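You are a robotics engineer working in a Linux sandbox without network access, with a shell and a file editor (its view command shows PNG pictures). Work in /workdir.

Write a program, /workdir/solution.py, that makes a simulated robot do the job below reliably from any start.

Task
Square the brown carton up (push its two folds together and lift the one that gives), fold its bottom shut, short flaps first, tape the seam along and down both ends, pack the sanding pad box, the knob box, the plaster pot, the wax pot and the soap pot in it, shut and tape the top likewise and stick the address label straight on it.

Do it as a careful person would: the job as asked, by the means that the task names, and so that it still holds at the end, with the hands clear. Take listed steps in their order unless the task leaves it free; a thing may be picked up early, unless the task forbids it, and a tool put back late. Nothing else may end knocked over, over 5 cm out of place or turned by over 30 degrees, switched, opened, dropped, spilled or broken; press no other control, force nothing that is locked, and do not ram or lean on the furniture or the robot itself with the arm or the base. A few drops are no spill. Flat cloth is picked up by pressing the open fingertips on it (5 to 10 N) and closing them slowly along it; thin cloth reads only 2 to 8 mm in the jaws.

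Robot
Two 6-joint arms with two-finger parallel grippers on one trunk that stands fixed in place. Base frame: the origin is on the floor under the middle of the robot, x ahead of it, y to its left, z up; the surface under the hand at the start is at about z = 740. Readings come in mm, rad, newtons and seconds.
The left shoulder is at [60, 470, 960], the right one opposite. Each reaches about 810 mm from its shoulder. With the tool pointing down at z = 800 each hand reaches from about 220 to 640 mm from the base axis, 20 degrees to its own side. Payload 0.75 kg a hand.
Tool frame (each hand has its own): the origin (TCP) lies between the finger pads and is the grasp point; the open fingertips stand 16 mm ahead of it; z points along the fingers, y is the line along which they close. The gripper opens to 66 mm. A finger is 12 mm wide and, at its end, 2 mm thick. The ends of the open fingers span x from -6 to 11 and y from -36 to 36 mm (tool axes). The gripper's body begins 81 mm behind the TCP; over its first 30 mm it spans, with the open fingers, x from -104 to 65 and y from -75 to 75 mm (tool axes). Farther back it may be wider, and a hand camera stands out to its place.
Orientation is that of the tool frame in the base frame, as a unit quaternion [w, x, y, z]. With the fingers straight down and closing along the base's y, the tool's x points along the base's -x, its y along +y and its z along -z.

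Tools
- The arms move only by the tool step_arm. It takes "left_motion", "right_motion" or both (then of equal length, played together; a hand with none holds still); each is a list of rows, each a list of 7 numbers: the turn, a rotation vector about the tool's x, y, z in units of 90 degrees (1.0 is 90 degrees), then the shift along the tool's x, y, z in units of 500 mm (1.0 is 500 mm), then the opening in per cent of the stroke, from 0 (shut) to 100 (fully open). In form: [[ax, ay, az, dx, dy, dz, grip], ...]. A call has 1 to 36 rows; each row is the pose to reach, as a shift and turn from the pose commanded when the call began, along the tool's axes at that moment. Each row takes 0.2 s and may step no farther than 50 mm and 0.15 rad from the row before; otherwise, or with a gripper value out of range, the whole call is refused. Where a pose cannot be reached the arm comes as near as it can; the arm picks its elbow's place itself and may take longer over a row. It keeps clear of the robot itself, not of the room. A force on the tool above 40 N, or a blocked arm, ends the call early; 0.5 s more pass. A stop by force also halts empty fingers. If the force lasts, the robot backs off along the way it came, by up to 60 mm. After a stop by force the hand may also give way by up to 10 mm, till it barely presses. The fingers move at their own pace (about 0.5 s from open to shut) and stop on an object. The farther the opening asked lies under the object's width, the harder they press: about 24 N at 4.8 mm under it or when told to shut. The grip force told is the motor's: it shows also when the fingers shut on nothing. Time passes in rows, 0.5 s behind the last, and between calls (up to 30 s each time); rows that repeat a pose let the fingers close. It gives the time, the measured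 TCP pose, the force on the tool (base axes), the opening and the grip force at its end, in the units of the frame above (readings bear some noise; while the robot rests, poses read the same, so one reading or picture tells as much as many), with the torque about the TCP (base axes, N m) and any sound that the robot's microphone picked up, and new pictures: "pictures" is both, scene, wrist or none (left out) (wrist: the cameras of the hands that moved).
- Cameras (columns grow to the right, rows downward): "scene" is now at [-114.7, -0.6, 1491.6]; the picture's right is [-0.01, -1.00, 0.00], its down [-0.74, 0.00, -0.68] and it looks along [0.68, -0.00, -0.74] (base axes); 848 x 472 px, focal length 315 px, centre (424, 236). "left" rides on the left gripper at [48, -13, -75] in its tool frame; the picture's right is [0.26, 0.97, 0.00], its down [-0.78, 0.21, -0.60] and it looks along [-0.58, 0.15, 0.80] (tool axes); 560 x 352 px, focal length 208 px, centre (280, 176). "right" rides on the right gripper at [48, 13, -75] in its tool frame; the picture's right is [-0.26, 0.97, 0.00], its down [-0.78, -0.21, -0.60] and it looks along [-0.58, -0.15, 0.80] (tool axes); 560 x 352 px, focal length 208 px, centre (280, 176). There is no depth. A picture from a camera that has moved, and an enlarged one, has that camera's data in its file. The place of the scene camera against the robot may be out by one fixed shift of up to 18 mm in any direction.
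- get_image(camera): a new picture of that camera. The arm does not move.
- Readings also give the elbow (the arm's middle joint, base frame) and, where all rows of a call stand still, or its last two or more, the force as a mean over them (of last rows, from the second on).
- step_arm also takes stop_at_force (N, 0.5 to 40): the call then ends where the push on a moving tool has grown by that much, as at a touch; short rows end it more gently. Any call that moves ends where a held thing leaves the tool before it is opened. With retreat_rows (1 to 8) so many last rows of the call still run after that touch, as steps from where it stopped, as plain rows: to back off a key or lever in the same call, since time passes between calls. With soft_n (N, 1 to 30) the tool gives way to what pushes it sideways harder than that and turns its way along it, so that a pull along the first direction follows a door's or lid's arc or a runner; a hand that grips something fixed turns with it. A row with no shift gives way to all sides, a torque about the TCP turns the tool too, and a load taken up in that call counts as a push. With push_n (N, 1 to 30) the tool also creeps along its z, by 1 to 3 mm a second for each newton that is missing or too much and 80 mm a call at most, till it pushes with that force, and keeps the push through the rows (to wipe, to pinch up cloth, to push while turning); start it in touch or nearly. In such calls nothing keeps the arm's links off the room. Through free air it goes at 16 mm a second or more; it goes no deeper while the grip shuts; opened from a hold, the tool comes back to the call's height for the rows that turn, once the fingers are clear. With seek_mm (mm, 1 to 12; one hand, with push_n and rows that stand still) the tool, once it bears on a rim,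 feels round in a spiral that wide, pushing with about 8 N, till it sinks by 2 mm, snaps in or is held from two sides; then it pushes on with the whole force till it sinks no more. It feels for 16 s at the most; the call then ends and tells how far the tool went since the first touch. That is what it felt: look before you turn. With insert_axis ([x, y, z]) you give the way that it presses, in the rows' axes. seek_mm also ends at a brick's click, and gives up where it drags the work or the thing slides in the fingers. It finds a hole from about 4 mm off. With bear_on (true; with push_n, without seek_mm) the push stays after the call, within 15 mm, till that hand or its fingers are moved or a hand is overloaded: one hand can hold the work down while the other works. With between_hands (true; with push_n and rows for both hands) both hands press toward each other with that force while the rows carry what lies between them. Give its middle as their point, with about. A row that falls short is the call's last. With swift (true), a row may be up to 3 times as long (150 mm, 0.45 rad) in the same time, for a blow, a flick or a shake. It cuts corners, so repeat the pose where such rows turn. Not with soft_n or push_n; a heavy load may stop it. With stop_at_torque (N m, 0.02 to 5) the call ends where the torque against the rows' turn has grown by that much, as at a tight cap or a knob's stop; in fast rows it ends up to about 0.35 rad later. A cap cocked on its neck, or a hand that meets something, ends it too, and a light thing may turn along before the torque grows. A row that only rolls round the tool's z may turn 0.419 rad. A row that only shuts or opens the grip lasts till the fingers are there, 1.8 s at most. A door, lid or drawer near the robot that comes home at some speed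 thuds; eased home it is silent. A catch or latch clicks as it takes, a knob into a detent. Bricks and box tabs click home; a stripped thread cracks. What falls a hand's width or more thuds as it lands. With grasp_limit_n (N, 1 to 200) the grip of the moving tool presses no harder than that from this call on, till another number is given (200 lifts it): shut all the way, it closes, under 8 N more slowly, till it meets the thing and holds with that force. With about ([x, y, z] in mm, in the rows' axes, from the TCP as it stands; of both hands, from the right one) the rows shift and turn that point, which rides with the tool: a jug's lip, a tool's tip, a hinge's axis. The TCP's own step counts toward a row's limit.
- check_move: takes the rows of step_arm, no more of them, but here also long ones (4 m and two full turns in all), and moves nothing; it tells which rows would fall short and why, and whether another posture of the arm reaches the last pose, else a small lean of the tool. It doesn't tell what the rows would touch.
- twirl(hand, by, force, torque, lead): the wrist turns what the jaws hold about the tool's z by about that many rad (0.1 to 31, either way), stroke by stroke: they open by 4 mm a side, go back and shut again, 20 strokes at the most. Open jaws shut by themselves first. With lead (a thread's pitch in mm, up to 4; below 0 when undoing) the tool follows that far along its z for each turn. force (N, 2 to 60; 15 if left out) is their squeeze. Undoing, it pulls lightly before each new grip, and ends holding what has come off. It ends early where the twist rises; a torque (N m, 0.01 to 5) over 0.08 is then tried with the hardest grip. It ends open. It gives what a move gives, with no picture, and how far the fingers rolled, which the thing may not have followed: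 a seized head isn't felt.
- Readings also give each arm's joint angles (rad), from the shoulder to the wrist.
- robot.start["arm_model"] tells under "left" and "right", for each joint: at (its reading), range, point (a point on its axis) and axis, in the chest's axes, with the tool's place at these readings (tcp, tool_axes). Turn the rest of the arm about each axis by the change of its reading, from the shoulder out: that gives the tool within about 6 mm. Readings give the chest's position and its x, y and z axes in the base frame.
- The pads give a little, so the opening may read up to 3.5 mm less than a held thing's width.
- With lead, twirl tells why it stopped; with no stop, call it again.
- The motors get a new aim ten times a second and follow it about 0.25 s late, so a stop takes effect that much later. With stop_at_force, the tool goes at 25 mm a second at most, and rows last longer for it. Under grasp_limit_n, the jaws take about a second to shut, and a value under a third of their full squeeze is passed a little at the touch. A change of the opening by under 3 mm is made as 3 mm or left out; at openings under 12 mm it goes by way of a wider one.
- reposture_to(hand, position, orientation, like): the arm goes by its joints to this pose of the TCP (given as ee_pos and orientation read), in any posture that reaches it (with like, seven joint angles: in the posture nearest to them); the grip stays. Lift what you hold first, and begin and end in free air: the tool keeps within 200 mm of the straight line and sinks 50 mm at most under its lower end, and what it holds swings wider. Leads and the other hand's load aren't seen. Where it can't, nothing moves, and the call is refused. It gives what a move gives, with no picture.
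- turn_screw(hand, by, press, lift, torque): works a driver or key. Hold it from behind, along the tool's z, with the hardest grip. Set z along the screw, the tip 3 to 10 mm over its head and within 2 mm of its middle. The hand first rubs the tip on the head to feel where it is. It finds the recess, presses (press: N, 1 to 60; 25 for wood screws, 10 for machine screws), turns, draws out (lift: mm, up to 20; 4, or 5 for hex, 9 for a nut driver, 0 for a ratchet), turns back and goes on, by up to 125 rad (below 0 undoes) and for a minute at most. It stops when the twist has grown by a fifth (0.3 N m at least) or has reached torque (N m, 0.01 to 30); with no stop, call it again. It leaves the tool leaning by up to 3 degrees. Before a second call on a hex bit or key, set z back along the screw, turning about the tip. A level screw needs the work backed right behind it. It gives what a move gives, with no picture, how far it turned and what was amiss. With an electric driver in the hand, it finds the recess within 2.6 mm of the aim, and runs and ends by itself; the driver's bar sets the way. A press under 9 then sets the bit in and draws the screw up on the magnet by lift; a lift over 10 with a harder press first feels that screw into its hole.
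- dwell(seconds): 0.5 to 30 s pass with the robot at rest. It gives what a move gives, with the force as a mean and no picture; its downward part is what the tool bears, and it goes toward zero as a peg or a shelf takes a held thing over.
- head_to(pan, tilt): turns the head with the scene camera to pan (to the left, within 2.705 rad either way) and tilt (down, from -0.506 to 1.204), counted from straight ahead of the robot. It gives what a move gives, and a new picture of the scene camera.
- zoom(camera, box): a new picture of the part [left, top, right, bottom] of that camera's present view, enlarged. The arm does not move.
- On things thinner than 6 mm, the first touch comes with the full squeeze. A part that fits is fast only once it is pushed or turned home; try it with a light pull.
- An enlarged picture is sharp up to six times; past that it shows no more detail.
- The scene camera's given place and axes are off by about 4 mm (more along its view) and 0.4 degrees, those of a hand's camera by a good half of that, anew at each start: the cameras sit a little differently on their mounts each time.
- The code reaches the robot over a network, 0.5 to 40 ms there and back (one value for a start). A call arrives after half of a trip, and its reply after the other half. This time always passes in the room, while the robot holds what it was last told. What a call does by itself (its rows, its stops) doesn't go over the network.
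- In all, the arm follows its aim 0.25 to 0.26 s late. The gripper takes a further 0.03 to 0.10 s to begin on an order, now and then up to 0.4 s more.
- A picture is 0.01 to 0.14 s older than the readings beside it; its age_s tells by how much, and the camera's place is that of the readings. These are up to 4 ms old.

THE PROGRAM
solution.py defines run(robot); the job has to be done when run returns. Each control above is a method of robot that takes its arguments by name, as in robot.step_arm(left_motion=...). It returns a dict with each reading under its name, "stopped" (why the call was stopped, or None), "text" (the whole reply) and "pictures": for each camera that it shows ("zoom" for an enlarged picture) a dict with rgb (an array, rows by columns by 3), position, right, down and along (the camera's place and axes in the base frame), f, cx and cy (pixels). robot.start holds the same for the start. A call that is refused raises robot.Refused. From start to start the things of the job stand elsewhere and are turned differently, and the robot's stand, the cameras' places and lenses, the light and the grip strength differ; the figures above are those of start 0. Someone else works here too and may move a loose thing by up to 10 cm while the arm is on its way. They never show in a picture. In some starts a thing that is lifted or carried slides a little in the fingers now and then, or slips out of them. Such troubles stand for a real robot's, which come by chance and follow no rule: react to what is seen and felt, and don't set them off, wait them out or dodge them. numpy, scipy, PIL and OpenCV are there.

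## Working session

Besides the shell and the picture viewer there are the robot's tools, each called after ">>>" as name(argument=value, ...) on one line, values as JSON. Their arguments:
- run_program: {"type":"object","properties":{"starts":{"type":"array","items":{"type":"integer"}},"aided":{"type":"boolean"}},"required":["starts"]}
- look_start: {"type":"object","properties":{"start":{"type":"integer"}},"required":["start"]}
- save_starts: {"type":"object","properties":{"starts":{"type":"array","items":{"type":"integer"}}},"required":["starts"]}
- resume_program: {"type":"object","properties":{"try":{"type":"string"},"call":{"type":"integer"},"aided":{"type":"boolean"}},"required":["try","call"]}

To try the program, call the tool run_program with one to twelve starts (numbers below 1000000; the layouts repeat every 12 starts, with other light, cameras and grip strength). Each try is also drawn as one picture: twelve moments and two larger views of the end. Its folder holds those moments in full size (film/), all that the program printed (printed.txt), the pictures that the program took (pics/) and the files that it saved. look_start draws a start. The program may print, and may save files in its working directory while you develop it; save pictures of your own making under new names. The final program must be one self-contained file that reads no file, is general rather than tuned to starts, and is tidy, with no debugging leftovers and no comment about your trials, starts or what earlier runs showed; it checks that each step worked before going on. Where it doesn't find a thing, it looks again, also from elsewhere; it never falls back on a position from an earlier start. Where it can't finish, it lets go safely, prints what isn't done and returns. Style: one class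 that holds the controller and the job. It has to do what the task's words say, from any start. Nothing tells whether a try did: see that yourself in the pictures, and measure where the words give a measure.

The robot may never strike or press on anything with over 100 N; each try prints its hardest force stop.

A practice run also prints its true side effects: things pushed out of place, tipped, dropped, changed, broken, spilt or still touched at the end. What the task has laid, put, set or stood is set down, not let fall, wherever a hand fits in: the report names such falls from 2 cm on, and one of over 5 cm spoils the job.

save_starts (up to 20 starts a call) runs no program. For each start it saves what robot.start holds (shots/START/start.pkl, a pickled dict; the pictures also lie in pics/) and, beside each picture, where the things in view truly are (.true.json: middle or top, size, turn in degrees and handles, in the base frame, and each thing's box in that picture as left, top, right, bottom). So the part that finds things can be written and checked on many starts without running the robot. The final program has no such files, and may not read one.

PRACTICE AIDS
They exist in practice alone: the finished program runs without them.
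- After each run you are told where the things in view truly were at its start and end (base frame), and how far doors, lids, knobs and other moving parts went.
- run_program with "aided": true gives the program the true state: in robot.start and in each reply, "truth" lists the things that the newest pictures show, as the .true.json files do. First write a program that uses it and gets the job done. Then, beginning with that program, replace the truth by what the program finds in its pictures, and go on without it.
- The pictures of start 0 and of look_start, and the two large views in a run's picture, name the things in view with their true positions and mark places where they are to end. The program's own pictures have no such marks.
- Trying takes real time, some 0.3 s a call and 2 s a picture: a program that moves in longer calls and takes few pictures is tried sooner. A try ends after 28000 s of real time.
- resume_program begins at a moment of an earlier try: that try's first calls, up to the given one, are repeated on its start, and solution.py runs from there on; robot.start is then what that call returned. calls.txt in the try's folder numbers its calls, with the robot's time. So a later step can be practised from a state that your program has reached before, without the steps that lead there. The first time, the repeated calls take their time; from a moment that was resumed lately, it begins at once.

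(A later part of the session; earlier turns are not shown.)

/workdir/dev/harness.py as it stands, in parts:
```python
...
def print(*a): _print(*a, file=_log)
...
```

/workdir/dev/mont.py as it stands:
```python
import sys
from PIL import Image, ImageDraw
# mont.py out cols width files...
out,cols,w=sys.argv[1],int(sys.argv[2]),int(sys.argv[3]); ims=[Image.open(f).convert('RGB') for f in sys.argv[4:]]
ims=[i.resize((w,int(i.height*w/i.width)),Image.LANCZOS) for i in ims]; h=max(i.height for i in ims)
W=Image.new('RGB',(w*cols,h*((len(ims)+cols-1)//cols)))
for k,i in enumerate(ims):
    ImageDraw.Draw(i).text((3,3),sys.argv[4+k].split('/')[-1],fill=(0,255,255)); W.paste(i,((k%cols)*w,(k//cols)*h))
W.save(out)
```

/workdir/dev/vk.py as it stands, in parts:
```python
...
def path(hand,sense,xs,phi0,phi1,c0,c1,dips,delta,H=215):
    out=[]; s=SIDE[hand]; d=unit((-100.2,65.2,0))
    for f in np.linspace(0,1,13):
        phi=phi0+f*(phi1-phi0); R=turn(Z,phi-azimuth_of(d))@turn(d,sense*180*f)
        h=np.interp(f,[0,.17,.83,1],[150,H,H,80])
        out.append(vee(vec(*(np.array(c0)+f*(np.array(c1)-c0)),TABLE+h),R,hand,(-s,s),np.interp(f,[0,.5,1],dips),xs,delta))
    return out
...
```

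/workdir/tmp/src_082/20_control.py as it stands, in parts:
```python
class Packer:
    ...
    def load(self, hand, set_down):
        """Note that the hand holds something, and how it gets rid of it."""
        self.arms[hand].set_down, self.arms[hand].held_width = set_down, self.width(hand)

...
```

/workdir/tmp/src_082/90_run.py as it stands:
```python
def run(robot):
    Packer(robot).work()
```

>>> run_program(starts=[124,125,126,127,128,129,130,131,132,133,134,135])

```text
start 124: the program ran to its end; ended at 1192 s after 618 calls; force stops 0; side effects: none; picture: runs/082_start124/film.png
truly, at the start (base frame, mm): sanding pad box middle [488.0, 376.0, 766.0], turned -14.0 degrees; brown carton inside top [384.0, 68.0, 828.0], turned -96.0 degrees; knob box middle [425.0, 301.0, 769.0], turned -14.0 degrees; plaster pot middle [469.0, 473.0, 780.0], turned -14.0 degrees; wax pot middle [508.0, 280.0, 769.0], turned -14.0 degrees; soap pot middle [554.0, 452.0, 783.0], turned -14.0 degrees; address label middle [494.0, -502.0, 815.0], turned -94.0 degrees; brown carton back bottom flap middle [316.0, -95.0, 752.0], turned to 0.0 degrees (shut 90.0, open 0.0); brown carton back wall middle [410.0, -105.0, 752.0], turned to 178.0 degrees (shut 90.0, open 0.0); brown carton front bottom flap middle [335.0, 74.0, 742.0], turned to 0.0 degrees (shut 90.0, open 0.0); brown carton left bottom flap middle [343.0, 108.0, 749.0], turned to 0.0 degrees (shut 90.0, open 0.0); brown carton back top flap middle [503.0, -116.0, 752.0], turned to 0.0 degrees (shut 90.0, open 0.0); brown carton left wall middle [432.0, 98.0, 749.0], turned to 2.0 degrees (shut 90.0, open 0.0); brown carton front top flap middle [522.0, 53.0, 742.0], turned to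 0.0 degrees (shut 90.0, open 0.0); brown carton left top flap middle [522.0, 88.0, 749.0], turned to 0.0 degrees (shut 90.0, open 0.0); red tape gun middle [430.0, -326.0, 769.0], turned 0.0 degrees
truly, at the end (base frame, mm): brown carton middle [464.0, 30.0, 792.0], turned -31.0 degrees; soap pot middle [393.0, -78.0, 777.0], turned -24.0 degrees; address label middle [405.0, -88.0, 845.0], turned -121.0 degrees; label feeder middle [520.0, -504.0, 777.0], turned -94.0 degrees; red tape gun middle [425.0, -327.0, 769.0], turned -3.0 degrees; goods board middle [488.0, 376.0, 744.0], turned -14.0 degrees
truly, parts that move: brown carton back bottom flap turns from 90 (shut) to 0 (open) degrees: 0 at the start, -5.6 to 90.3 on the way, 90 at the end; brown carton back wall turns from 90 (shut) to 0 (open) degrees: 178 at the start, 45 to 178 on the way, 91.5 at the end; brown carton front bottom flap turns from 90 (shut) to 0 (open) degrees: 0 at the start, -6.8 to 90.3 on the way, 90 at the end; brown carton left bottom flap turns from 90 (shut) to 0 (open) degrees: 0 at the start, -0.4 to 107.4 on the way, 89.7 at the end; brown carton back top flap turns from 90 (shut) to 0 (open) degrees: 0 at the start, -9.3 to 90.3 on the way, 89.8 at the end; brown carton left wall turns from 90 (shut) to 0 (open) degrees: 2 at the start, 2 to 135 on the way, 88.5 at the end; brown carton front top flap turns from 90 (shut) to 0 (open) degrees: 0 at the start, -4.6 to 90.3 on the way, 90 at the end; brown carton left top flap turns from 90 (shut) to 0 (open) degrees: 0 at the start, -1.1 to 107.5 on the way, 89.7 at the end
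Trying to pack the soap pot: stopped in row 5 (left hand): the held thing left the tool; the commanded pose is now the measured one.

start 125: the program ran to its end; ended at 1216 s after 609 calls; force stops 0; side effects: none; picture: runs/082_start125/film.png
truly, at the start (base frame, mm): sanding pad box middle [463.0, 427.0, 766.0], turned 1.0 degrees; brown carton inside top [426.0, 140.0, 828.0], turned -104.0 degrees; knob box middle [420.0, 338.0, 769.0], turned 1.0 degrees; plaster pot middle [419.0, 516.0, 780.0], turned 1.0 degrees; wax pot middle [506.0, 340.0, 769.0], turned 1.0 degrees; soap pot middle [506.0, 518.0, 783.0], turned 1.0 degrees; address label middle [358.0, -443.0, 815.0], turned -93.0 degrees; brown carton back bottom flap middle [337.0, -13.0, 752.0], turned to 0.0 degrees (shut 90.0, open 0.0); brown carton back wall middle [429.0, -36.0, 752.0], turned to 178.0 degrees (shut 90.0, open 0.0); brown carton front bottom flap middle [378.0, 152.0, 742.0], turned to 0.0 degrees (shut 90.0, open 0.0); brown carton left bottom flap middle [391.0, 185.0, 749.0], turned to 0.0 degrees (shut 90.0, open 0.0); goods board middle [463.0, 427.0, 744.0], turned 1.0 degrees; brown carton left wall middle [478.0, 163.0, 749.0], turned to 2.0 degrees (shut 90.0, open 0.0); brown carton back top flap middle [520.0, -58.0, 752.0], turned to 0.0 degrees (shut 90.0, open 0.0); brown carton front top flap middle [561.0, 107.0, 742.0], turned to 0.0 degrees (shut 90.0, open 0.0); brown carton left top flap middle [565.0, 142.0, 749.0], turned to 0.0 degrees (shut 90.0, open 0.0)
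truly, at the end (base frame, mm): soap pot middle [379.0, -74.0, 777.0], turned -142.0 degrees; address label middle [388.0, -83.0, 845.0], turned -122.0 degrees; label feeder middle [384.0, -445.0, 777.0], turned -93.0 degrees; goods board middle [463.0, 427.0, 744.0], turned 1.0 degrees
truly, parts that move: brown carton back bottom flap turns from 90 (shut) to 0 (open) degrees: 0 at the start, -7.5 to 90.3 on the way, 90 at the end; brown carton back wall turns from 90 (shut) to 0 (open) degrees: 178 at the start, 45 to 178 on the way, 90.4 at the end; brown carton front bottom flap turns from 90 (shut) to 0 (open) degrees: 0 at the start, -8 to 90.3 on the way, 90 at the end; brown carton left bottom flap turns from 90 (shut) to 0 (open) degrees: 0 at the start, -0.4 to 107 on the way, 89.7 at the end; brown carton left wall turns from 90 (shut) to 0 (open) degrees: 2 at the start, 2 to 135 on the way, 89.6 at the end; brown carton back top flap turns from 90 (shut) to 0 (open) degrees: 0 at the start, -11 to 90.3 on the way, 89.9 at the end; brown carton front top flap turns from 90 (shut) to 0 (open) degrees: 0 at the start, -6.5 to 90.3 on the way, 90 at the end; brown carton left top flap turns from 90 (shut) to 0 (open) degrees: 0 at the start, -0.8 to 107.4 on the way, 89.7 at the end
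Trying to shut and tape the top: the long flaps are not shut.

start 126: the program ran to its end; ended at 1176 s after 592 calls; force stops 0; side effects: none; picture: runs/082_start126/film.png
truly, at the start (base frame, mm): brown carton middle [435.0, 80.0, 742.0], turned -90.0 degrees; sanding pad box middle [567.0, 392.0, 766.0], turned 114.0 degrees; brown carton inside top [390.0, 80.0, 828.0], turned -90.0 degrees; knob box middle [665.0, 388.0, 769.0], turned 114.0 degrees; plaster pot middle [502.0, 317.0, 780.0], turned 114.0 degrees; wax pot middle [630.0, 466.0, 769.0], turned 114.0 degrees; soap pot middle [467.0, 396.0, 783.0], turned 114.0 degrees; address label middle [439.0, -445.0, 815.0], turned -90.0 degrees; brown carton back bottom flap middle [341.0, -90.0, 752.0], turned to 0.0 degrees (shut 90.0, open 0.0); brown carton back wall middle [435.0, -90.0, 752.0], turned to 178.0 degrees (shut 90.0, open 0.0); brown carton front bottom flap middle [341.0, 80.0, 742.0], turned to 0.0 degrees (shut 90.0, open 0.0); brown carton left bottom flap middle [345.0, 115.0, 749.0], turned to 0.0 degrees (shut 90.0, open 0.0); brown carton left wall middle [435.0, 115.0, 749.0], turned to 2.0 degrees (shut 90.0, open 0.0); brown carton back top flap middle [529.0, -90.0, 752.0], turned to 0.0 degrees (shut 90.0, open 0.0); brown carton front top flap middle [529.0, 80.0, 742.0], turned to 0.0 degrees (shut 90.0, open 0.0); brown carton left top flap middle [525.0, 115.0, 749.0], turned to 0.0 degrees (shut 90.0, open 0.0)
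truly, at the end (base frame, mm): soap pot middle [386.0, -76.0, 777.0], turned -16.0 degrees; address label middle [394.0, -82.0, 845.0], turned -121.0 degrees; label feeder middle [465.0, -445.0, 777.0], turned -90.0 degrees; red tape gun middle [454.0, -298.0, 769.0], turned -2.0 degrees
truly, parts that move: brown carton back bottom flap turns from 90 (shut) to 0 (open) degrees: 0 at the start, -7.4 to 90.3 on the way, 90 at the end; brown carton back wall turns from 90 (shut) to 0 (open) degrees: 178 at the start, 45 to 178 on the way, 91.1 at the end; brown carton front bottom flap turns from 90 (shut) to 0 (open) degrees: 0 at the start, -8.5 to 90.3 on the way, 90 at the end; brown carton left bottom flap turns from 90 (shut) to 0 (open) degrees: 0 at the start, -0.5 to 106.6 on the way, 89.7 at the end; brown carton left wall turns from 90 (shut) to 0 (open) degrees: 2 at the start, 2 to 135 on the way, 88.9 at the end; brown carton back top flap turns from 90 (shut) to 0 (open) degrees: 0 at the start, -10.1 to 90.3 on the way, 89.9 at the end; brown carton front top flap turns from 90 (shut) to 0 (open) degrees: 0 at the start, -6.9 to 90.3 on the way, 90 at the end; brown carton left top flap turns from 90 (shut) to 0 (open) degrees: 0 at the start, -0.4 to 107.3 on the way, 89.7 at the end

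start 127: the program ran to its end; ended at 1149 s after 571 calls; force stops 0; side effects: none; picture: runs/082_start127/film.png
truly, at the start (base frame, mm): brown carton middle [471.0, 67.0, 742.0], turned -107.0 degrees; sanding pad box middle [400.0, 382.0, 766.0], turned -179.0 degrees; brown carton inside top [429.0, 80.0, 828.0], turned -107.0 degrees; knob box middle [443.0, 471.0, 769.0], turned -179.0 degrees; plaster pot middle [443.0, 293.0, 780.0], turned -179.0 degrees; wax pot middle [357.0, 470.0, 769.0], turned -179.0 degrees; soap pot middle [356.0, 292.0, 783.0], turned -179.0 degrees; address label middle [447.0, -448.0, 815.0], turned -84.0 degrees; brown carton back bottom flap middle [332.0, -68.0, 752.0], turned to 0.0 degrees (shut 90.0, open 0.0); goods board middle [400.0, 382.0, 744.0], turned -179.0 degrees; brown carton front bottom flap middle [381.0, 94.0, 742.0], turned to 0.0 degrees (shut 90.0, open 0.0); brown carton back wall middle [421.0, -96.0, 752.0], turned to 178.0 degrees (shut 90.0, open 0.0); brown carton left bottom flap middle [395.0, 127.0, 749.0], turned to 0.0 degrees (shut 90.0, open 0.0); brown carton left wall middle [481.0, 100.0, 749.0], turned to 2.0 degrees (shut 90.0, open 0.0); brown carton back top flap middle [511.0, -123.0, 752.0], turned to 0.0 degrees (shut 90.0, open 0.0); brown carton front top flap middle [561.0, 39.0, 742.0], turned to 0.0 degrees (shut 90.0, open 0.0)
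truly, at the end (base frame, mm): brown carton middle [454.0, 34.0, 792.0], turned -31.0 degrees; soap pot middle [382.0, -75.0, 777.0], turned 52.0 degrees; address label middle [399.0, -75.0, 845.0], turned -121.0 degrees; label feeder middle [473.0, -445.0, 777.0], turned -84.0 degrees; goods board middle [400.0, 382.0, 744.0], turned -179.0 degrees; red tape gun middle [418.0, -300.0, 769.0], turned -4.0 degrees
truly, parts that move: brown carton back bottom flap turns from 90 (shut) to 0 (open) degrees: 0 at the start, -7.7 to 90.3 on the way, 90 at the end; brown carton front bottom flap turns from 90 (shut) to 0 (open) degrees: 0 at the start, -8.3 to 90.3 on the way, 90 at the end; brown carton back wall turns from 90 (shut) to 0 (open) degrees: 178 at the start, 45 to 178 on the way, 90.5 at the end; brown carton left bottom flap turns from 90 (shut) to 0 (open) degrees: 0 at the start, -1 to 107.3 on the way, 89.7 at the end; brown carton left wall turns from 90 (shut) to 0 (open) degrees: 2 at the start, 2 to 135 on the way, 89.5 at the end; brown carton back top flap turns from 90 (shut) to 0 (open) degrees: 0 at the start, -10.3 to 90.3 on the way, 89.9 at the end; brown carton front top flap turns from 90 (shut) to 0 (open) degrees: 0 at the start, -6.7 to 90.3 on the way, 90 at the end; brown carton left top flap turns from 90 (shut) to 0 (open) degrees: 0 at the start, -0.8 to 107.2 on the way, 89.7 at the end

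start 128: the program ran to its end; ended at 1238 s after 634 calls; force stops 0; side effects: none; picture: runs/082_start128/film.png
truly, at the start (base frame, mm): sanding pad box middle [569.0, 364.0, 766.0], turned 84.0 degrees; brown carton inside top [420.0, 101.0, 828.0], turned -82.0 degrees; knob box middle [652.0, 312.0, 769.0], turned 84.0 degrees; plaster pot middle [475.0, 332.0, 780.0], turned 84.0 degrees; wax pot middle [661.0, 397.0, 769.0], turned 84.0 degrees; soap pot middle [484.0, 418.0, 783.0], turned 84.0 degrees; address label middle [406.0, -450.0, 815.0], turned -83.0 degrees; brown carton back bottom flap middle [396.0, -75.0, 752.0], turned to 0.0 degrees (shut 90.0, open 0.0); brown carton back wall middle [488.0, -61.0, 752.0], turned to 178.0 degrees (shut 90.0, open 0.0); brown carton front bottom flap middle [371.0, 94.0, 742.0], turned to 0.0 degrees (shut 90.0, open 0.0); brown carton left bottom flap middle [370.0, 129.0, 749.0], turned to 0.0 degrees (shut 90.0, open 0.0); brown carton left wall middle [459.0, 142.0, 749.0], turned to 2.0 degrees (shut 90.0, open 0.0); brown carton back top flap middle [581.0, -48.0, 752.0], turned to 0.0 degrees (shut 90.0, open 0.0); red tape gun middle [433.0, -289.0, 769.0], turned 5.0 degrees; brown carton front top flap middle [557.0, 121.0, 742.0], turned to 0.0 degrees (shut 90.0, open 0.0); brown carton left top flap middle [548.0, 155.0, 749.0], turned to 0.0 degrees (shut 90.0, open 0.0)
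truly, at the end (base frame, mm): soap pot middle [381.0, -75.0, 777.0], turned -43.0 degrees; address label middle [396.0, -85.0, 845.0], turned -121.0 degrees; label feeder middle [432.0, -447.0, 777.0], turned -83.0 degrees; red tape gun middle [435.0, -293.0, 769.0], turned 3.0 degrees
truly, parts that move: brown carton back bottom flap turns from 90 (shut) to 0 (open) degrees: 0 at the start, -7 to 90.3 on the way, 90 at the end; brown carton back wall turns from 90 (shut) to 0 (open) degrees: 178 at the start, 45 to 178 on the way, 92 at the end; brown carton front bottom flap turns from 90 (shut) to 0 (open) degrees: 0 at the start, -8.8 to 90.3 on the way, 90 at the end; brown carton left bottom flap turns from 90 (shut) to 0 (open) degrees: 0 at the start, -0.5 to 107.5 on the way, 89.7 at the end; brown carton left wall turns from 90 (shut) to 0 (open) degrees: 2 at the start, 2 to 135 on the way, 88 at the end; brown carton back top flap turns from 90 (shut) to 0 (open) degrees: 0 at the start, -10.4 to 90.3 on the way, 89.9 at the end; brown carton front top flap turns from 90 (shut) to 0 (open) degrees: 0 at the start, -6.1 to 90.3 on the way, 90 at the end; brown carton left top flap turns from 90 (shut) to 0 (open) degrees: 0 at the start, -1.7 to 107.5 on the way, 89.7 at the end
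Trying to pack the plaster pot: stopped in row 5 (left hand): the held thing left the tool; the commanded pose is now the measured one.

start 129: the program ran to its end; ended at 1200 s after 607 calls; force stops 0; side effects: none; picture: runs/082_start129/film.png
truly, at the start (base frame, mm): brown carton middle [398.0, 42.0, 742.0], turned -83.0 degrees; sanding pad box middle [431.0, 379.0, 766.0], turned -166.0 degrees; brown carton inside top [354.0, 37.0, 828.0], turned -83.0 degrees; knob box middle [453.0, 474.0, 769.0], turned -166.0 degrees; plaster pot middle [493.0, 301.0, 780.0], turned -166.0 degrees; wax pot middle [370.0, 454.0, 769.0], turned -166.0 degrees; soap pot middle [409.0, 281.0, 783.0], turned -166.0 degrees; address label middle [330.0, -505.0, 815.0], turned -90.0 degrees; brown carton front bottom flap middle [305.0, 31.0, 742.0], turned to 0.0 degrees (shut 90.0, open 0.0); brown carton left bottom flap middle [305.0, 67.0, 749.0], turned to 0.0 degrees (shut 90.0, open 0.0); goods board middle [431.0, 379.0, 744.0], turned -166.0 degrees; brown carton back bottom flap middle [325.0, -137.0, 752.0], turned to 0.0 degrees (shut 90.0, open 0.0); brown carton left wall middle [394.0, 77.0, 749.0], turned to 2.0 degrees (shut 90.0, open 0.0); brown carton back wall middle [418.0, -126.0, 752.0], turned to 178.0 degrees (shut 90.0, open 0.0); brown carton left top flap middle [483.0, 88.0, 749.0], turned to 0.0 degrees (shut 90.0, open 0.0); brown carton front top flap middle [491.0, 53.0, 742.0], turned to 0.0 degrees (shut 90.0, open 0.0)
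truly, at the end (base frame, mm): soap pot middle [386.0, -73.0, 777.0], turned 65.0 degrees; address label middle [397.0, -85.0, 845.0], turned -121.0 degrees; label feeder middle [356.0, -505.0, 777.0], turned -90.0 degrees; goods board middle [431.0, 379.0, 744.0], turned -166.0 degrees; red tape gun middle [396.0, -334.0, 769.0], turned 7.0 degrees
truly, parts that move: brown carton front bottom flap turns from 90 (shut) to 0 (open) degrees: 0 at the start, -7.9 to 90.3 on the way, 90 at the end; brown carton left bottom flap turns from 90 (shut) to 0 (open) degrees: 0 at the start, -1.9 to 107 on the way, 89.7 at the end; brown carton back bottom flap turns from 90 (shut) to 0 (open) degrees: 0 at the start, -7.4 to 90.3 on the way, 90 at the end; brown carton left wall turns from 90 (shut) to 0 (open) degrees: 2 at the start, 2 to 135 on the way, 88.6 at the end; brown carton back wall turns from 90 (shut) to 0 (open) degrees: 178 at the start, 45 to 178 on the way, 91.4 at the end; brown carton left top flap turns from 90 (shut) to 0 (open) degrees: 0 at the start, -1.3 to 107.7 on the way, 89.7 at the end; brown carton front top flap turns from 90 (shut) to 0 (open) degrees: 0 at the start, -6.4 to 90.3 on the way, 90 at the end; brown carton back top flap turns from 90 (shut) to 0 (open) degrees: 0 at the start, -10.7 to 90.3 on the way, 89.9 at the end
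Trying to pack the knob box: the knob box is no longer where it was seen.

start 130: the program ran to its end; ended at 1169 s after 593 calls; force stops 0; side effects: none; picture: runs/082_start130/film.png
truly, at the start (base frame, mm): sanding pad box middle [390.0, 419.0, 766.0], turned -172.0 degrees; brown carton inside top [391.0, 120.0, 828.0], turned -97.0 degrees; knob box middle [422.0, 512.0, 769.0], turned -172.0 degrees; plaster pot middle [444.0, 335.0, 780.0], turned -172.0 degrees; wax pot middle [336.0, 500.0, 769.0], turned -172.0 degrees; soap pot middle [358.0, 323.0, 783.0], turned -172.0 degrees; address label middle [370.0, -449.0, 815.0], turned -99.0 degrees; brown carton back bottom flap middle [320.0, -42.0, 752.0], turned to 0.0 degrees (shut 90.0, open 0.0); brown carton front bottom flap middle [342.0, 127.0, 742.0], turned to 0.0 degrees (shut 90.0, open 0.0); brown carton back wall middle [413.0, -54.0, 752.0], turned to 178.0 degrees (shut 90.0, open 0.0); brown carton left bottom flap middle [350.0, 161.0, 749.0], turned to 0.0 degrees (shut 90.0, open 0.0); brown carton left wall middle [439.0, 149.0, 749.0], turned to 2.0 degrees (shut 90.0, open 0.0); brown carton back top flap middle [506.0, -66.0, 752.0], turned to 0.0 degrees (shut 90.0, open 0.0); brown carton front top flap middle [528.0, 102.0, 742.0], turned to 0.0 degrees (shut 90.0, open 0.0); brown carton left top flap middle [529.0, 138.0, 749.0], turned to 0.0 degrees (shut 90.0, open 0.0); goods board middle [390.0, 419.0, 744.0], turned -172.0 degrees
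truly, at the end (base frame, mm): soap pot middle [382.0, -68.0, 777.0], turned 59.0 degrees; address label middle [399.0, -75.0, 845.0], turned -122.0 degrees; label feeder middle [395.0, -453.0, 777.0], turned -99.0 degrees; goods board middle [390.0, 419.0, 744.0], turned -172.0 degrees; red tape gun middle [414.0, -275.0, 769.0], turned -5.0 degrees
truly, parts that move: brown carton back bottom flap turns from 90 (shut) to 0 (open) degrees: 0 at the start, -8.9 to 90.3 on the way, 90 at the end; brown carton front bottom flap turns from 90 (shut) to 0 (open) degrees: 0 at the start, -8.2 to 90.3 on the way, 90 at the end; brown carton back wall turns from 90 (shut) to 0 (open) degrees: 178 at the start, 45 to 178 on the way, 90.7 at the end; brown carton left bottom flap turns from 90 (shut) to 0 (open) degrees: 0 at the start, -1 to 107 on the way, 89.7 at the end; brown carton left wall turns from 90 (shut) to 0 (open) degrees: 2 at the start, 2 to 135 on the way, 89.3 at the end; brown carton back top flap turns from 90 (shut) to 0 (open) degrees: 0 at the start, -10.4 to 90.3 on the way, 89.9 at the end; brown carton front top flap turns from 90 (shut) to 0 (open) degrees: 0 at the start, -7.1 to 90.3 on the way, 90 at the end; brown carton left top flap turns from 90 (shut) to 0 (open) degrees: 0 at the start, -0.9 to 107.4 on the way, 89.7 at the end

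start 131: the program ran to its end; ended at 1158 s after 576 calls; force stops 0; side effects: none; picture: runs/082_start131/film.png
truly, at the start (base frame, mm): brown carton middle [453.0, 77.0, 742.0], turned -96.0 degrees; sanding pad box middle [461.0, 391.0, 766.0], turned 32.0 degrees; brown carton inside top [409.0, 82.0, 828.0], turned -96.0 degrees; knob box middle [470.0, 293.0, 769.0], turned 32.0 degrees; plaster pot middle [378.0, 446.0, 780.0], turned 32.0 degrees; wax pot middle [543.0, 338.0, 769.0], turned 32.0 degrees; soap pot middle [452.0, 491.0, 783.0], turned 32.0 degrees; address label middle [414.0, -449.0, 815.0], turned -93.0 degrees; brown carton back bottom flap middle [341.0, -82.0, 752.0], turned to 0.0 degrees (shut 90.0, open 0.0); brown carton back wall middle [435.0, -92.0, 752.0], turned to 178.0 degrees (shut 90.0, open 0.0); brown carton front bottom flap middle [360.0, 87.0, 742.0], turned to 0.0 degrees (shut 90.0, open 0.0); brown carton left bottom flap middle [368.0, 122.0, 749.0], turned to 0.0 degrees (shut 90.0, open 0.0); brown carton left wall middle [457.0, 112.0, 749.0], turned to 2.0 degrees (shut 90.0, open 0.0); brown carton back top flap middle [528.0, -102.0, 752.0], turned to 0.0 degrees (shut 90.0, open 0.0); goods board middle [461.0, 391.0, 744.0], turned 32.0 degrees; brown carton front top flap middle [546.0, 67.0, 742.0], turned to 0.0 degrees (shut 90.0, open 0.0)
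truly, at the end (base frame, mm): brown carton middle [463.0, 35.0, 792.0], turned -30.0 degrees; soap pot middle [393.0, -73.0, 777.0], turned -111.0 degrees; address label middle [403.0, -82.0, 845.0], turned -120.0 degrees; label feeder middle [440.0, -450.0, 777.0], turned -93.0 degrees; goods board middle [461.0, 391.0, 744.0], turned 32.0 degrees; red tape gun middle [414.0, -299.0, 769.0], turned 0.0 degrees
truly, parts that move: brown carton back bottom flap turns from 90 (shut) to 0 (open) degrees: 0 at the start, -6.9 to 90.3 on the way, 90 at the end; brown carton back wall turns from 90 (shut) to 0 (open) degrees: 178 at the start, 45 to 178 on the way, 90.8 at the end; brown carton front bottom flap turns from 90 (shut) to 0 (open) degrees: 0 at the start, -7.9 to 90.3 on the way, 90 at the end; brown carton left bottom flap turns from 90 (shut) to 0 (open) degrees: 0 at the start, -0.2 to 107.3 on the way, 89.7 at the end; brown carton left wall turns from 90 (shut) to 0 (open) degrees: 2 at the start, 2 to 135 on the way, 89.2 at the end; brown carton back top flap turns from 90 (shut) to 0 (open) degrees: 0 at the start, -10 to 90.3 on the way, 89.9 at the end; brown carton front top flap turns from 90 (shut) to 0 (open) degrees: 0 at the start, -6 to 90.3 on the way, 90 at the end; brown carton left top flap turns from 90 (shut) to 0 (open) degrees: 0 at the start, -0.5 to 107 on the way, 89.7 at the end

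start 132: the program ran to its end; ended at 1370 s after 715 calls; force stops 0; side effects: none; picture: runs/082_start132/film.png
truly, at the start (base frame, mm): brown carton middle [427.0, 73.0, 742.0], turned -74.0 degrees; sanding pad box middle [494.0, 369.0, 766.0], turned 124.0 degrees; brown carton inside top [384.0, 61.0, 828.0], turned -74.0 degrees; knob box middle [591.0, 381.0, 769.0], turned 124.0 degrees; plaster pot middle [442.0, 284.0, 780.0], turned 124.0 degrees; wax pot middle [543.0, 453.0, 769.0], turned 124.0 degrees; soap pot middle [394.0, 357.0, 783.0], turned 124.0 degrees; address label middle [449.0, -447.0, 815.0], turned -85.0 degrees; brown carton back bottom flap middle [383.0, -116.0, 752.0], turned to 0.0 degrees (shut 90.0, open 0.0); brown carton front bottom flap middle [337.0, 47.0, 742.0], turned to 0.0 degrees (shut 90.0, open 0.0); brown carton left bottom flap middle [331.0, 82.0, 749.0], turned to 0.0 degrees (shut 90.0, open 0.0); brown carton back wall middle [473.0, -91.0, 752.0], turned to 178.0 degrees (shut 90.0, open 0.0); brown carton left wall middle [418.0, 106.0, 749.0], turned to 2.0 degrees (shut 90.0, open 0.0); brown carton back top flap middle [564.0, -66.0, 752.0], turned to 0.0 degrees (shut 90.0, open 0.0); brown carton front top flap middle [518.0, 98.0, 742.0], turned to 0.0 degrees (shut 90.0, open 0.0); brown carton left top flap middle [504.0, 131.0, 749.0], turned to 0.0 degrees (shut 90.0, open 0.0)
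truly, at the end (base frame, mm): brown carton middle [458.0, 34.0, 792.0], turned -30.0 degrees; soap pot middle [382.0, -71.0, 777.0], turned 138.0 degrees; address label middle [400.0, -85.0, 845.0], turned -120.0 degrees; label feeder middle [475.0, -445.0, 777.0], turned -85.0 degrees; goods board middle [494.0, 369.0, 744.0], turned 124.0 degrees
truly, parts that move: brown carton back bottom flap turns from 90 (shut) to 0 (open) degrees: 0 at the start, -5.8 to 90.3 on the way, 90 at the end; brown carton front bottom flap turns from 90 (shut) to 0 (open) degrees: 0 at the start, -6.9 to 90.3 on the way, 90 at the end; brown carton left bottom flap turns from 90 (shut) to 0 (open) degrees: 0 at the start, -3.4 to 106.8 on the way, 89.7 at the end; brown carton back wall turns from 90 (shut) to 0 (open) degrees: 178 at the start, 45 to 178 on the way, 90.3 at the end; brown carton left wall turns from 90 (shut) to 0 (open) degrees: 2 at the start, 2 to 135 on the way, 89.7 at the end; brown carton back top flap turns from 90 (shut) to 0 (open) degrees: 0 at the start, -9.9 to 90.3 on the way, 89.8 at the end; brown carton front top flap turns from 90 (shut) to 0 (open) degrees: 0 at the start, -5.8 to 90.3 on the way, 90 at the end; brown carton left top flap turns from 90 (shut) to 0 (open) degrees: 0 at the start, -0.7 to 107.2 on the way, 89.7 at the end
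Trying to shut and tape the bottom: stopped in row 7 (right hand): the held thing left the tool; the commanded pose is now the measured one.
Trying to pack the wax pot: the wax pot is no longer where it was seen.
Trying to pack the soap pot: stopped in row 7 (left hand): the held thing left the tool; the commanded pose is now the measured one.

start 133: the program ran to its end; ended at 1183 s after 600 calls; force stops 0; side effects: none; picture: runs/082_start133/film.png
truly, at the start (base frame, mm): brown carton middle [484.0, 84.0, 742.0], turned -88.0 degrees; sanding pad box middle [564.0, 388.0, 766.0], turned 111.0 degrees; brown carton inside top [440.0, 82.0, 828.0], turned -88.0 degrees; knob box middle [662.0, 378.0, 769.0], turned 111.0 degrees; plaster pot middle [495.0, 316.0, 780.0], turned 111.0 degrees; wax pot middle [632.0, 458.0, 769.0], turned 111.0 degrees; soap pot middle [464.0, 398.0, 783.0], turned 111.0 degrees; address label middle [457.0, -440.0, 815.0], turned -95.0 degrees; brown carton back bottom flap middle [397.0, -89.0, 752.0], turned to 0.0 degrees (shut 90.0, open 0.0); brown carton front bottom flap middle [391.0, 80.0, 742.0], turned to 0.0 degrees (shut 90.0, open 0.0); brown carton left bottom flap middle [393.0, 116.0, 749.0], turned to 0.0 degrees (shut 90.0, open 0.0); brown carton back wall middle [491.0, -86.0, 752.0], turned to 178.0 degrees (shut 90.0, open 0.0); brown carton left wall middle [483.0, 119.0, 749.0], turned to 2.0 degrees (shut 90.0, open 0.0); brown carton back top flap middle [585.0, -82.0, 752.0], turned to 0.0 degrees (shut 90.0, open 0.0); brown carton front top flap middle [578.0, 88.0, 742.0], turned to 0.0 degrees (shut 90.0, open 0.0); red tape gun middle [436.0, -273.0, 769.0],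 turned -5.0 degrees
truly, at the end (base frame, mm): brown carton middle [456.0, 33.0, 792.0], turned -31.0 degrees; soap pot middle [386.0, -69.0, 777.0], turned 147.0 degrees; address label middle [395.0, -77.0, 845.0], turned -120.0 degrees; label feeder middle [483.0, -442.0, 777.0], turned -95.0 degrees
truly, parts that move: brown carton back bottom flap turns from 90 (shut) to 0 (open) degrees: 0 at the start, -8.5 to 90.3 on the way, 90 at the end; brown carton front bottom flap turns from 90 (shut) to 0 (open) degrees: 0 at the start, -8.1 to 90.3 on the way, 90 at the end; brown carton left bottom flap turns from 90 (shut) to 0 (open) degrees: 0 at the start, -0.7 to 107.5 on the way, 89.7 at the end; brown carton back wall turns from 90 (shut) to 0 (open) degrees: 178 at the start, 45 to 178 on the way, 91.6 at the end; brown carton left wall turns from 90 (shut) to 0 (open) degrees: 2 at the start, 2 to 135 on the way, 88.4 at the end; brown carton back top flap turns from 90 (shut) to 0 (open) degrees: 0 at the start, -10.8 to 90.3 on the way, 89.9 at the end; brown carton front top flap turns from 90 (shut) to 0 (open) degrees: 0 at the start, -6.1 to 90.3 on the way, 90 at the end; brown carton left top flap turns from 90 (shut) to 0 (open) degrees: 0 at the start, -0.8 to 107.4 on the way, 89.7 at the end

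start 134: the program ran to its end; ended at 1167 s after 592 calls; force stops 0; side effects: none; picture: runs/082_start134/film.png
truly, at the start (base frame, mm): brown carton middle [419.0, 116.0, 742.0], turned -86.0 degrees; sanding pad box middle [608.0, 377.0, 766.0], turned 176.0 degrees; brown carton inside top [374.0, 112.0, 828.0], turned -86.0 degrees; knob box middle [659.0, 462.0, 769.0], turned 176.0 degrees; plaster pot middle [644.0, 285.0, 780.0], turned 176.0 degrees; wax pot middle [573.0, 468.0, 769.0], turned 176.0 degrees; soap pot middle [557.0, 291.0, 783.0], turned 176.0 degrees; address label middle [473.0, -455.0, 815.0], turned -82.0 degrees; brown carton back bottom flap middle [338.0, -61.0, 752.0], turned to 0.0 degrees (shut 90.0, open 0.0); brown carton back wall middle [431.0, -54.0, 752.0], turned to 178.0 degrees (shut 90.0, open 0.0); brown carton front bottom flap middle [325.0, 109.0, 742.0], turned to 0.0 degrees (shut 90.0, open 0.0); brown carton back top flap middle [525.0, -47.0, 752.0], turned to 0.0 degrees (shut 90.0, open 0.0); brown carton left bottom flap middle [327.0, 144.0, 749.0], turned to 0.0 degrees (shut 90.0, open 0.0); brown carton left wall middle [416.0, 151.0, 749.0], turned to 2.0 degrees (shut 90.0, open 0.0); brown carton front top flap middle [512.0, 122.0, 742.0], turned to 0.0 degrees (shut 90.0, open 0.0); brown carton left top flap middle [506.0, 157.0, 749.0], turned to 0.0 degrees (shut 90.0, open 0.0)
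truly, at the end (base frame, mm): brown carton middle [454.0, 36.0, 792.0], turned -30.0 degrees; soap pot middle [387.0, -74.0, 777.0], turned 78.0 degrees; address label middle [395.0, -80.0, 845.0], turned -120.0 degrees; label feeder middle [498.0, -452.0, 777.0], turned -82.0 degrees; red tape gun middle [420.0, -291.0, 769.0], turned 0.0 degrees
truly, parts that move: brown carton back bottom flap turns from 90 (shut) to 0 (open) degrees: 0 at the start, -7.4 to 90.3 on the way, 90 at the end; brown carton back wall turns from 90 (shut) to 0 (open) degrees: 178 at the start, 45 to 178 on the way, 90.5 at the end; brown carton front bottom flap turns from 90 (shut) to 0 (open) degrees: 0 at the start, -8.6 to 90.3 on the way, 90 at the end; brown carton back top flap turns from 90 (shut) to 0 (open) degrees: 0 at the start, -11.3 to 90.3 on the way, 89.9 at the end; brown carton left bottom flap turns from 90 (shut) to 0 (open) degrees: 0 at the start, -0.3 to 107.2 on the way, 89.7 at the end; brown carton left wall turns from 90 (shut) to 0 (open) degrees: 2 at the start, 2 to 135 on the way, 89.5 at the end; brown carton front top flap turns from 90 (shut) to 0 (open) degrees: 0 at the start, -6.1 to 90.3 on the way, 90 at the end; brown carton left top flap turns from 90 (shut) to 0 (open) degrees: 0 at the start, -1.3 to 107.2 on the way, 89.8 at the end
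Trying to pack the wax pot: the wax pot is no longer where it was seen.

start 135: the program ran to its end; ended at 1185 s after 599 calls; force stops 0; side effects: none; picture: runs/082_start135/film.png
truly, at the start (base frame, mm): brown carton middle [434.0, 100.0, 742.0], turned -78.0 degrees; sanding pad box middle [501.0, 392.0, 766.0], turned -116.0 degrees; brown carton inside top [390.0, 91.0, 828.0], turned -78.0 degrees; knob box middle [441.0, 470.0, 769.0], turned -116.0 degrees; plaster pot middle [600.0, 391.0, 780.0], turned -116.0 degrees; wax pot middle [403.0, 393.0, 769.0], turned -116.0 degrees; soap pot middle [562.0, 313.0, 783.0], turned -116.0 degrees; address label middle [471.0, -442.0, 815.0], turned -92.0 degrees; brown carton back bottom flap middle [378.0, -86.0, 752.0], turned to 0.0 degrees (shut 90.0, open 0.0); brown carton front bottom flap middle [342.0, 80.0, 742.0], turned to 0.0 degrees (shut 90.0, open 0.0); brown carton left bottom flap middle [338.0, 115.0, 749.0], turned to 0.0 degrees (shut 90.0, open 0.0); brown carton back wall middle [470.0, -66.0, 752.0], turned to 178.0 degrees (shut 90.0, open 0.0); brown carton left wall middle [426.0, 134.0, 749.0], turned to 2.0 degrees (shut 90.0, open 0.0); brown carton back top flap middle [561.0, -46.0, 752.0], turned to 0.0 degrees (shut 90.0, open 0.0); brown carton front top flap middle [525.0, 120.0, 742.0], turned to 0.0 degrees (shut 90.0, open 0.0); brown carton left top flap middle [514.0, 153.0, 749.0], turned to 0.0 degrees (shut 90.0, open 0.0)
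truly, at the end (base frame, mm): brown carton middle [450.0, 30.0, 792.0], turned -32.0 degrees; soap pot middle [375.0, -74.0, 777.0], turned 115.0 degrees; address label middle [391.0, -80.0, 845.0], turned -121.0 degrees; label feeder middle [497.0, -443.0, 777.0], turned -92.0 degrees; goods board middle [501.0, 392.0, 744.0], turned -116.0 degrees; red tape gun middle [447.0, -292.0, 769.0], turned -3.0 degrees
truly, parts that move: brown carton back bottom flap turns from 90 (shut) to 0 (open) degrees: 0 at the start, -8.5 to 90.3 on the way, 90 at the end; brown carton front bottom flap turns from 90 (shut) to 0 (open) degrees: 0 at the start, -8.3 to 90.3 on the way, 90 at the end; brown carton left bottom flap turns from 90 (shut) to 0 (open) degrees: 0 at the start, -2.6 to 107.2 on the way, 89.7 at the end; brown carton back wall turns from 90 (shut) to 0 (open) degrees: 178 at the start, 45 to 178 on the way, 90.7 at the end; brown carton left wall turns from 90 (shut) to 0 (open) degrees: 2 at the start, 2 to 135 on the way, 89.3 at the end; brown carton back top flap turns from 90 (shut) to 0 (open) degrees: 0 at the start, -10.4 to 90.3 on the way, 89.9 at the end; brown carton front top flap turns from 90 (shut) to 0 (open) degrees: 0 at the start, -8.2 to 90.3 on the way, 90 at the end; brown carton left top flap turns from 90 (shut) to 0 (open) degrees: 0 at the start, -1.2 to 107.2 on the way, 89.7 at the end
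```

```bash
cd /workdir; cmp solution.py tmp/final_082.py && echo same; F=""; for s in $(seq 124 135); do F="$F $(ls runs/082_start$s/pics/*_zoom.png | sort -V | tail -2 | head -1)"; done; python dev/mont.py tmp/mend.png 4 400 $F; ls runs/082_start126/pics/*.png | xargs -n1 basename | sort -V | tr '\n' ' '; echo; grep -n "def seal" -B42 -A32 src/60_tape.py | cut -d- -f2- | tail -75
```

```text
same
000_left.png 000_right.png 000_scene.png 003_scene.png 005_scene.png 006_zoom.png 007_zoom.png 008_zoom.png 009_zoom.png 010_zoom.png 014_left.png 015_right.png 019_left.png 020_right.png 023_left.png 024_right.png 028_left.png 029_right.png 033_left.png 034_right.png 038_left.png 039_right.png 042_left.png 043_right.png 046_zoom.png 048_zoom.png 049_zoom.png 054_zoom.png 063_zoom.png 069_zoom.png 102_zoom.png 103_zoom.png 104_zoom.png 108_zoom.png 127_zoom.png 128_zoom.png 131_zoom.png 156_zoom.png 157_zoom.png 158_zoom.png 159_zoom.png 171_zoom.png 177_zoom.png 189_zoom.png 190_zoom.png 191_zoom.png 195_right.png 208_zoom.png 211_zoom.png 219_zoom.png 253_zoom.png 254_zoom.png 258_right.png 260_zoom.png 261_zoom.png 262_zoom.png 268_zoom.png 277_zoom.png 278_zoom.png 279_zoom.png 280_zoom.png 286_zoom.png 295_zoom.png 296_zoom.png 297_zoom.png 304_left.png 305_zoom.png 314_zoom.png 324_zoom.png 325_zoom.png 326_zoom.png 334_left.png 335_zoom.png 347_zoom.png 359_zoom.png 360_zoom.png 361_zoom.png 368_left.png 369_zoom.png 382_zoom.png 391_zoom.png 392_zoom.png 393_zoom.png 400_left.png 401_zoom.png 410_zoom.png 422_zoom.png 423_zoom.png 424_zoom.png 431_left.png 432_zoom.png 444_zoom.png 455_zoom.png 457_zoom.png 480_zoom.png 481_zoom.png 482_zoom.png 483_zoom.png 493_zoom.png 500_zoom.png 510_zoom.png 511_zoom.png 512_zoom.png 516_right.png 530_zoom.png 533_zoom.png 540_zoom.png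 576_zoom.png 577_zoom.png 580_right.png 582_zoom.png 583_zoom.png 591_zoom.png 594_zoom.png 601_zoom.png 606_zoom.png 611_zoom.png 631_zoom.png 632_zoom.png 638_zoom.png 646_zoom.png 647_zoom.png 
        self.move(left=steady(-10, 62, 0, force=10), step=6)
        roll((-30, 12, 55, 0, 8), step=8)
        roll((-105, 12, 48, 0, 8), step=8)
        # On the left end the gun gives in the grip, and the less so the flatter it is held.
        roll((-140, 12, 44, 0, 8), (-162, 10, 38, 0, 6))
        for along, tilt in ((-160, 28), (-152, 20)):
            roll((along, -14, tilt), steer=Y + Z)
        for stage in ((-14, 20, 4), (-26, 20, 4.5), (-38, 22, 5), (-49, 25, 5)):
            roll((-135.5, *stage), steer=Y + Z)
        roll((-135.5, -30, 22, 6), (-135.5, -49, 25, 6.5), step=3)
        roll((-135.5, -46, 40, 3), (-135.5, -44, 58, 3), step=5)
        self.move(right=[roller(-175, -32, 65), roller(-200, 16, 74)], step=10)
        aside[:] = 0
        self.move(left=steady(-10, 90, 40), right=roller(-190, 45, 78))
        self.shift(left=vec(-20, 150, 60))
        self.park('left')
        self.move(right=roller(150, 50, 85))

    @staticmethod
    def seam(base):
        return [(along, 0, base + WALL + 2) for along in range(-114, 115, 6)]

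    @staticmethod
    def tape_seen(view, carton, track):
        """For each point of a line on the carton, whether it is more orange than the card on both sides."""
        points = np.array(track)[:, None] + np.outer((-48, -40, -10, -5, 5, 10, 40, 48), Y)
        colours = sample(cv2.blur(view.rgb, (3, 3)), project(view, carton.p + points @ carton.R.T)) + 10.0
        orange = np.log(colours[..., 0] / colours[..., 2])
        return np.median(orange[:, 2:6], 1) - np.median(orange[:, [0, 1, 6, 7]], 1) > 0.45

    def check_tape(self, base):
        """See that the tape lies along the whole seam and down both ends."""
        carton, top = self.see_carton(base, SHUT), base + WALL + 2
        depths = range(8, 42 if self.strips < 3 else 30, 4)   # short ends are taped over again, but not without end
        left, right = ([(along, 0, top - depth) for depth in depths] for along in (-123.5, 123.5))
        near = self.look_at(carton.p + top * Z, (290, 290, 120))
        behind = self.look_towards('right', carton.p + carton.R @ right[3], azimuth_of(carton.R[:, 0]) + 140, 35, 160)
        parts = ('seam', near, self.seam(base)), ('left end', near, left), ('right end', behind, right)
        for part, view, track in parts:
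            if (~self.tape_seen(view, carton, track)).sum() > 1:
                raise Trouble(f'tape is missing on the {part}')

149:    def seal(self, base):
        """Shut the long flaps and tape them."""
        self.shut_long_flaps(base)
        self.take_gun()
        self.draw_tape(base)
        self.strips += 1
        self.put_gun_back()
        self.check_tape(base)
        self.strips = 0
```

View /workdir/tmp/mend.png

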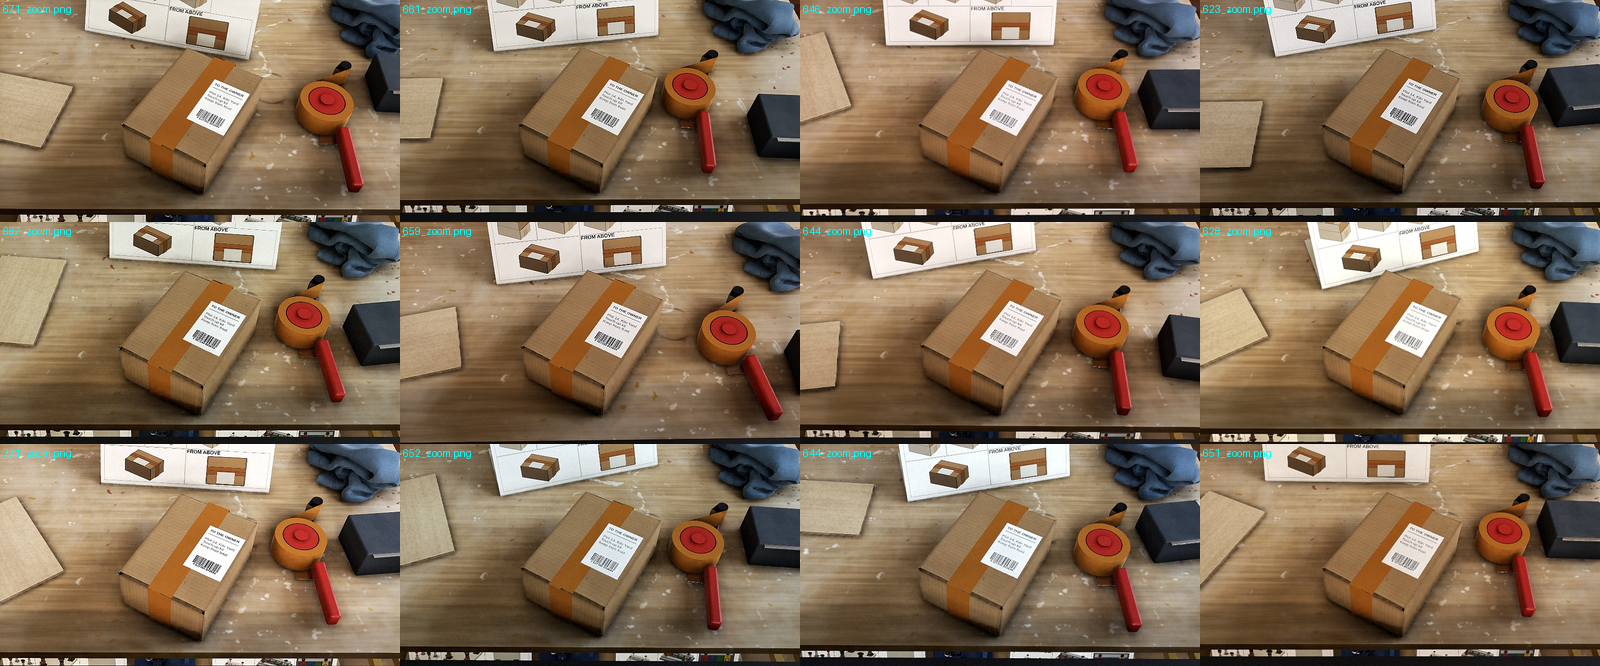

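```bash
cd /workdir && python - <<'EOF'
import glob,os,json,subprocess
import numpy as np
A,B,C=[],[],[]
for s in range(124,136):
    P=sorted(glob.glob(f'runs/082_start{s}/pics/*.png'),key=lambda f:int(os.path.basename(f).split('_')[0]))
    # tape checks: a right-hand picture that directly follows two head zooms
    R=[i for i,f in enumerate(P) if f.endswith('right.png') and int(os.path.basename(f).split('_')[0])>60]
    J=[json.load(open(P[i][:-4]+'.json')) for i in R]
    pos=[np.array(j['position']) for j in J]
    chk=[i for i,p in zip(R,pos) if p[0]>480 and p[1]>-330]
    L=[i for i,f in enumerate(P) if f.endswith('left.png')]
    bot=[i for i in chk if i<L[-1]][-1]; top=[i for i in chk if i>L[-1]][-1]
    A+= [P[bot-1],P[bot]]; B.append(P[top]); C.append(P[L[-1]+3])
    print(s,[os.path.basename(x) for x in (P[bot],P[top],P[L[-1]+3])])
subprocess.run(['python','dev/mont.py','tmp/mbot.png','6','270']+A)
subprocess.run(['python','dev/mont.py','tmp/mtop.png','6','270']+B+C)
EOF
```

```text
124 ['252_right.png', '608_right.png', '478_zoom.png']
125 ['263_right.png', '599_right.png', '445_zoom.png']
126 ['258_right.png', '580_right.png', '455_zoom.png']
127 ['253_right.png', '562_right.png', '445_zoom.png']
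128 ['280_right.png', '626_right.png', '499_zoom.png']
129 ['260_right.png', '596_right.png', '471_zoom.png']
130 ['265_right.png', '583_right.png', '461_zoom.png']
131 ['262_right.png', '565_right.png', '446_zoom.png']
132 ['334_right.png', '707_right.png', '583_zoom.png']
133 ['265_right.png', '592_right.png', '466_zoom.png']
134 ['253_right.png', '582_right.png', '466_zoom.png']
135 ['277_right.png', '593_right.png', '472_zoom.png']
```

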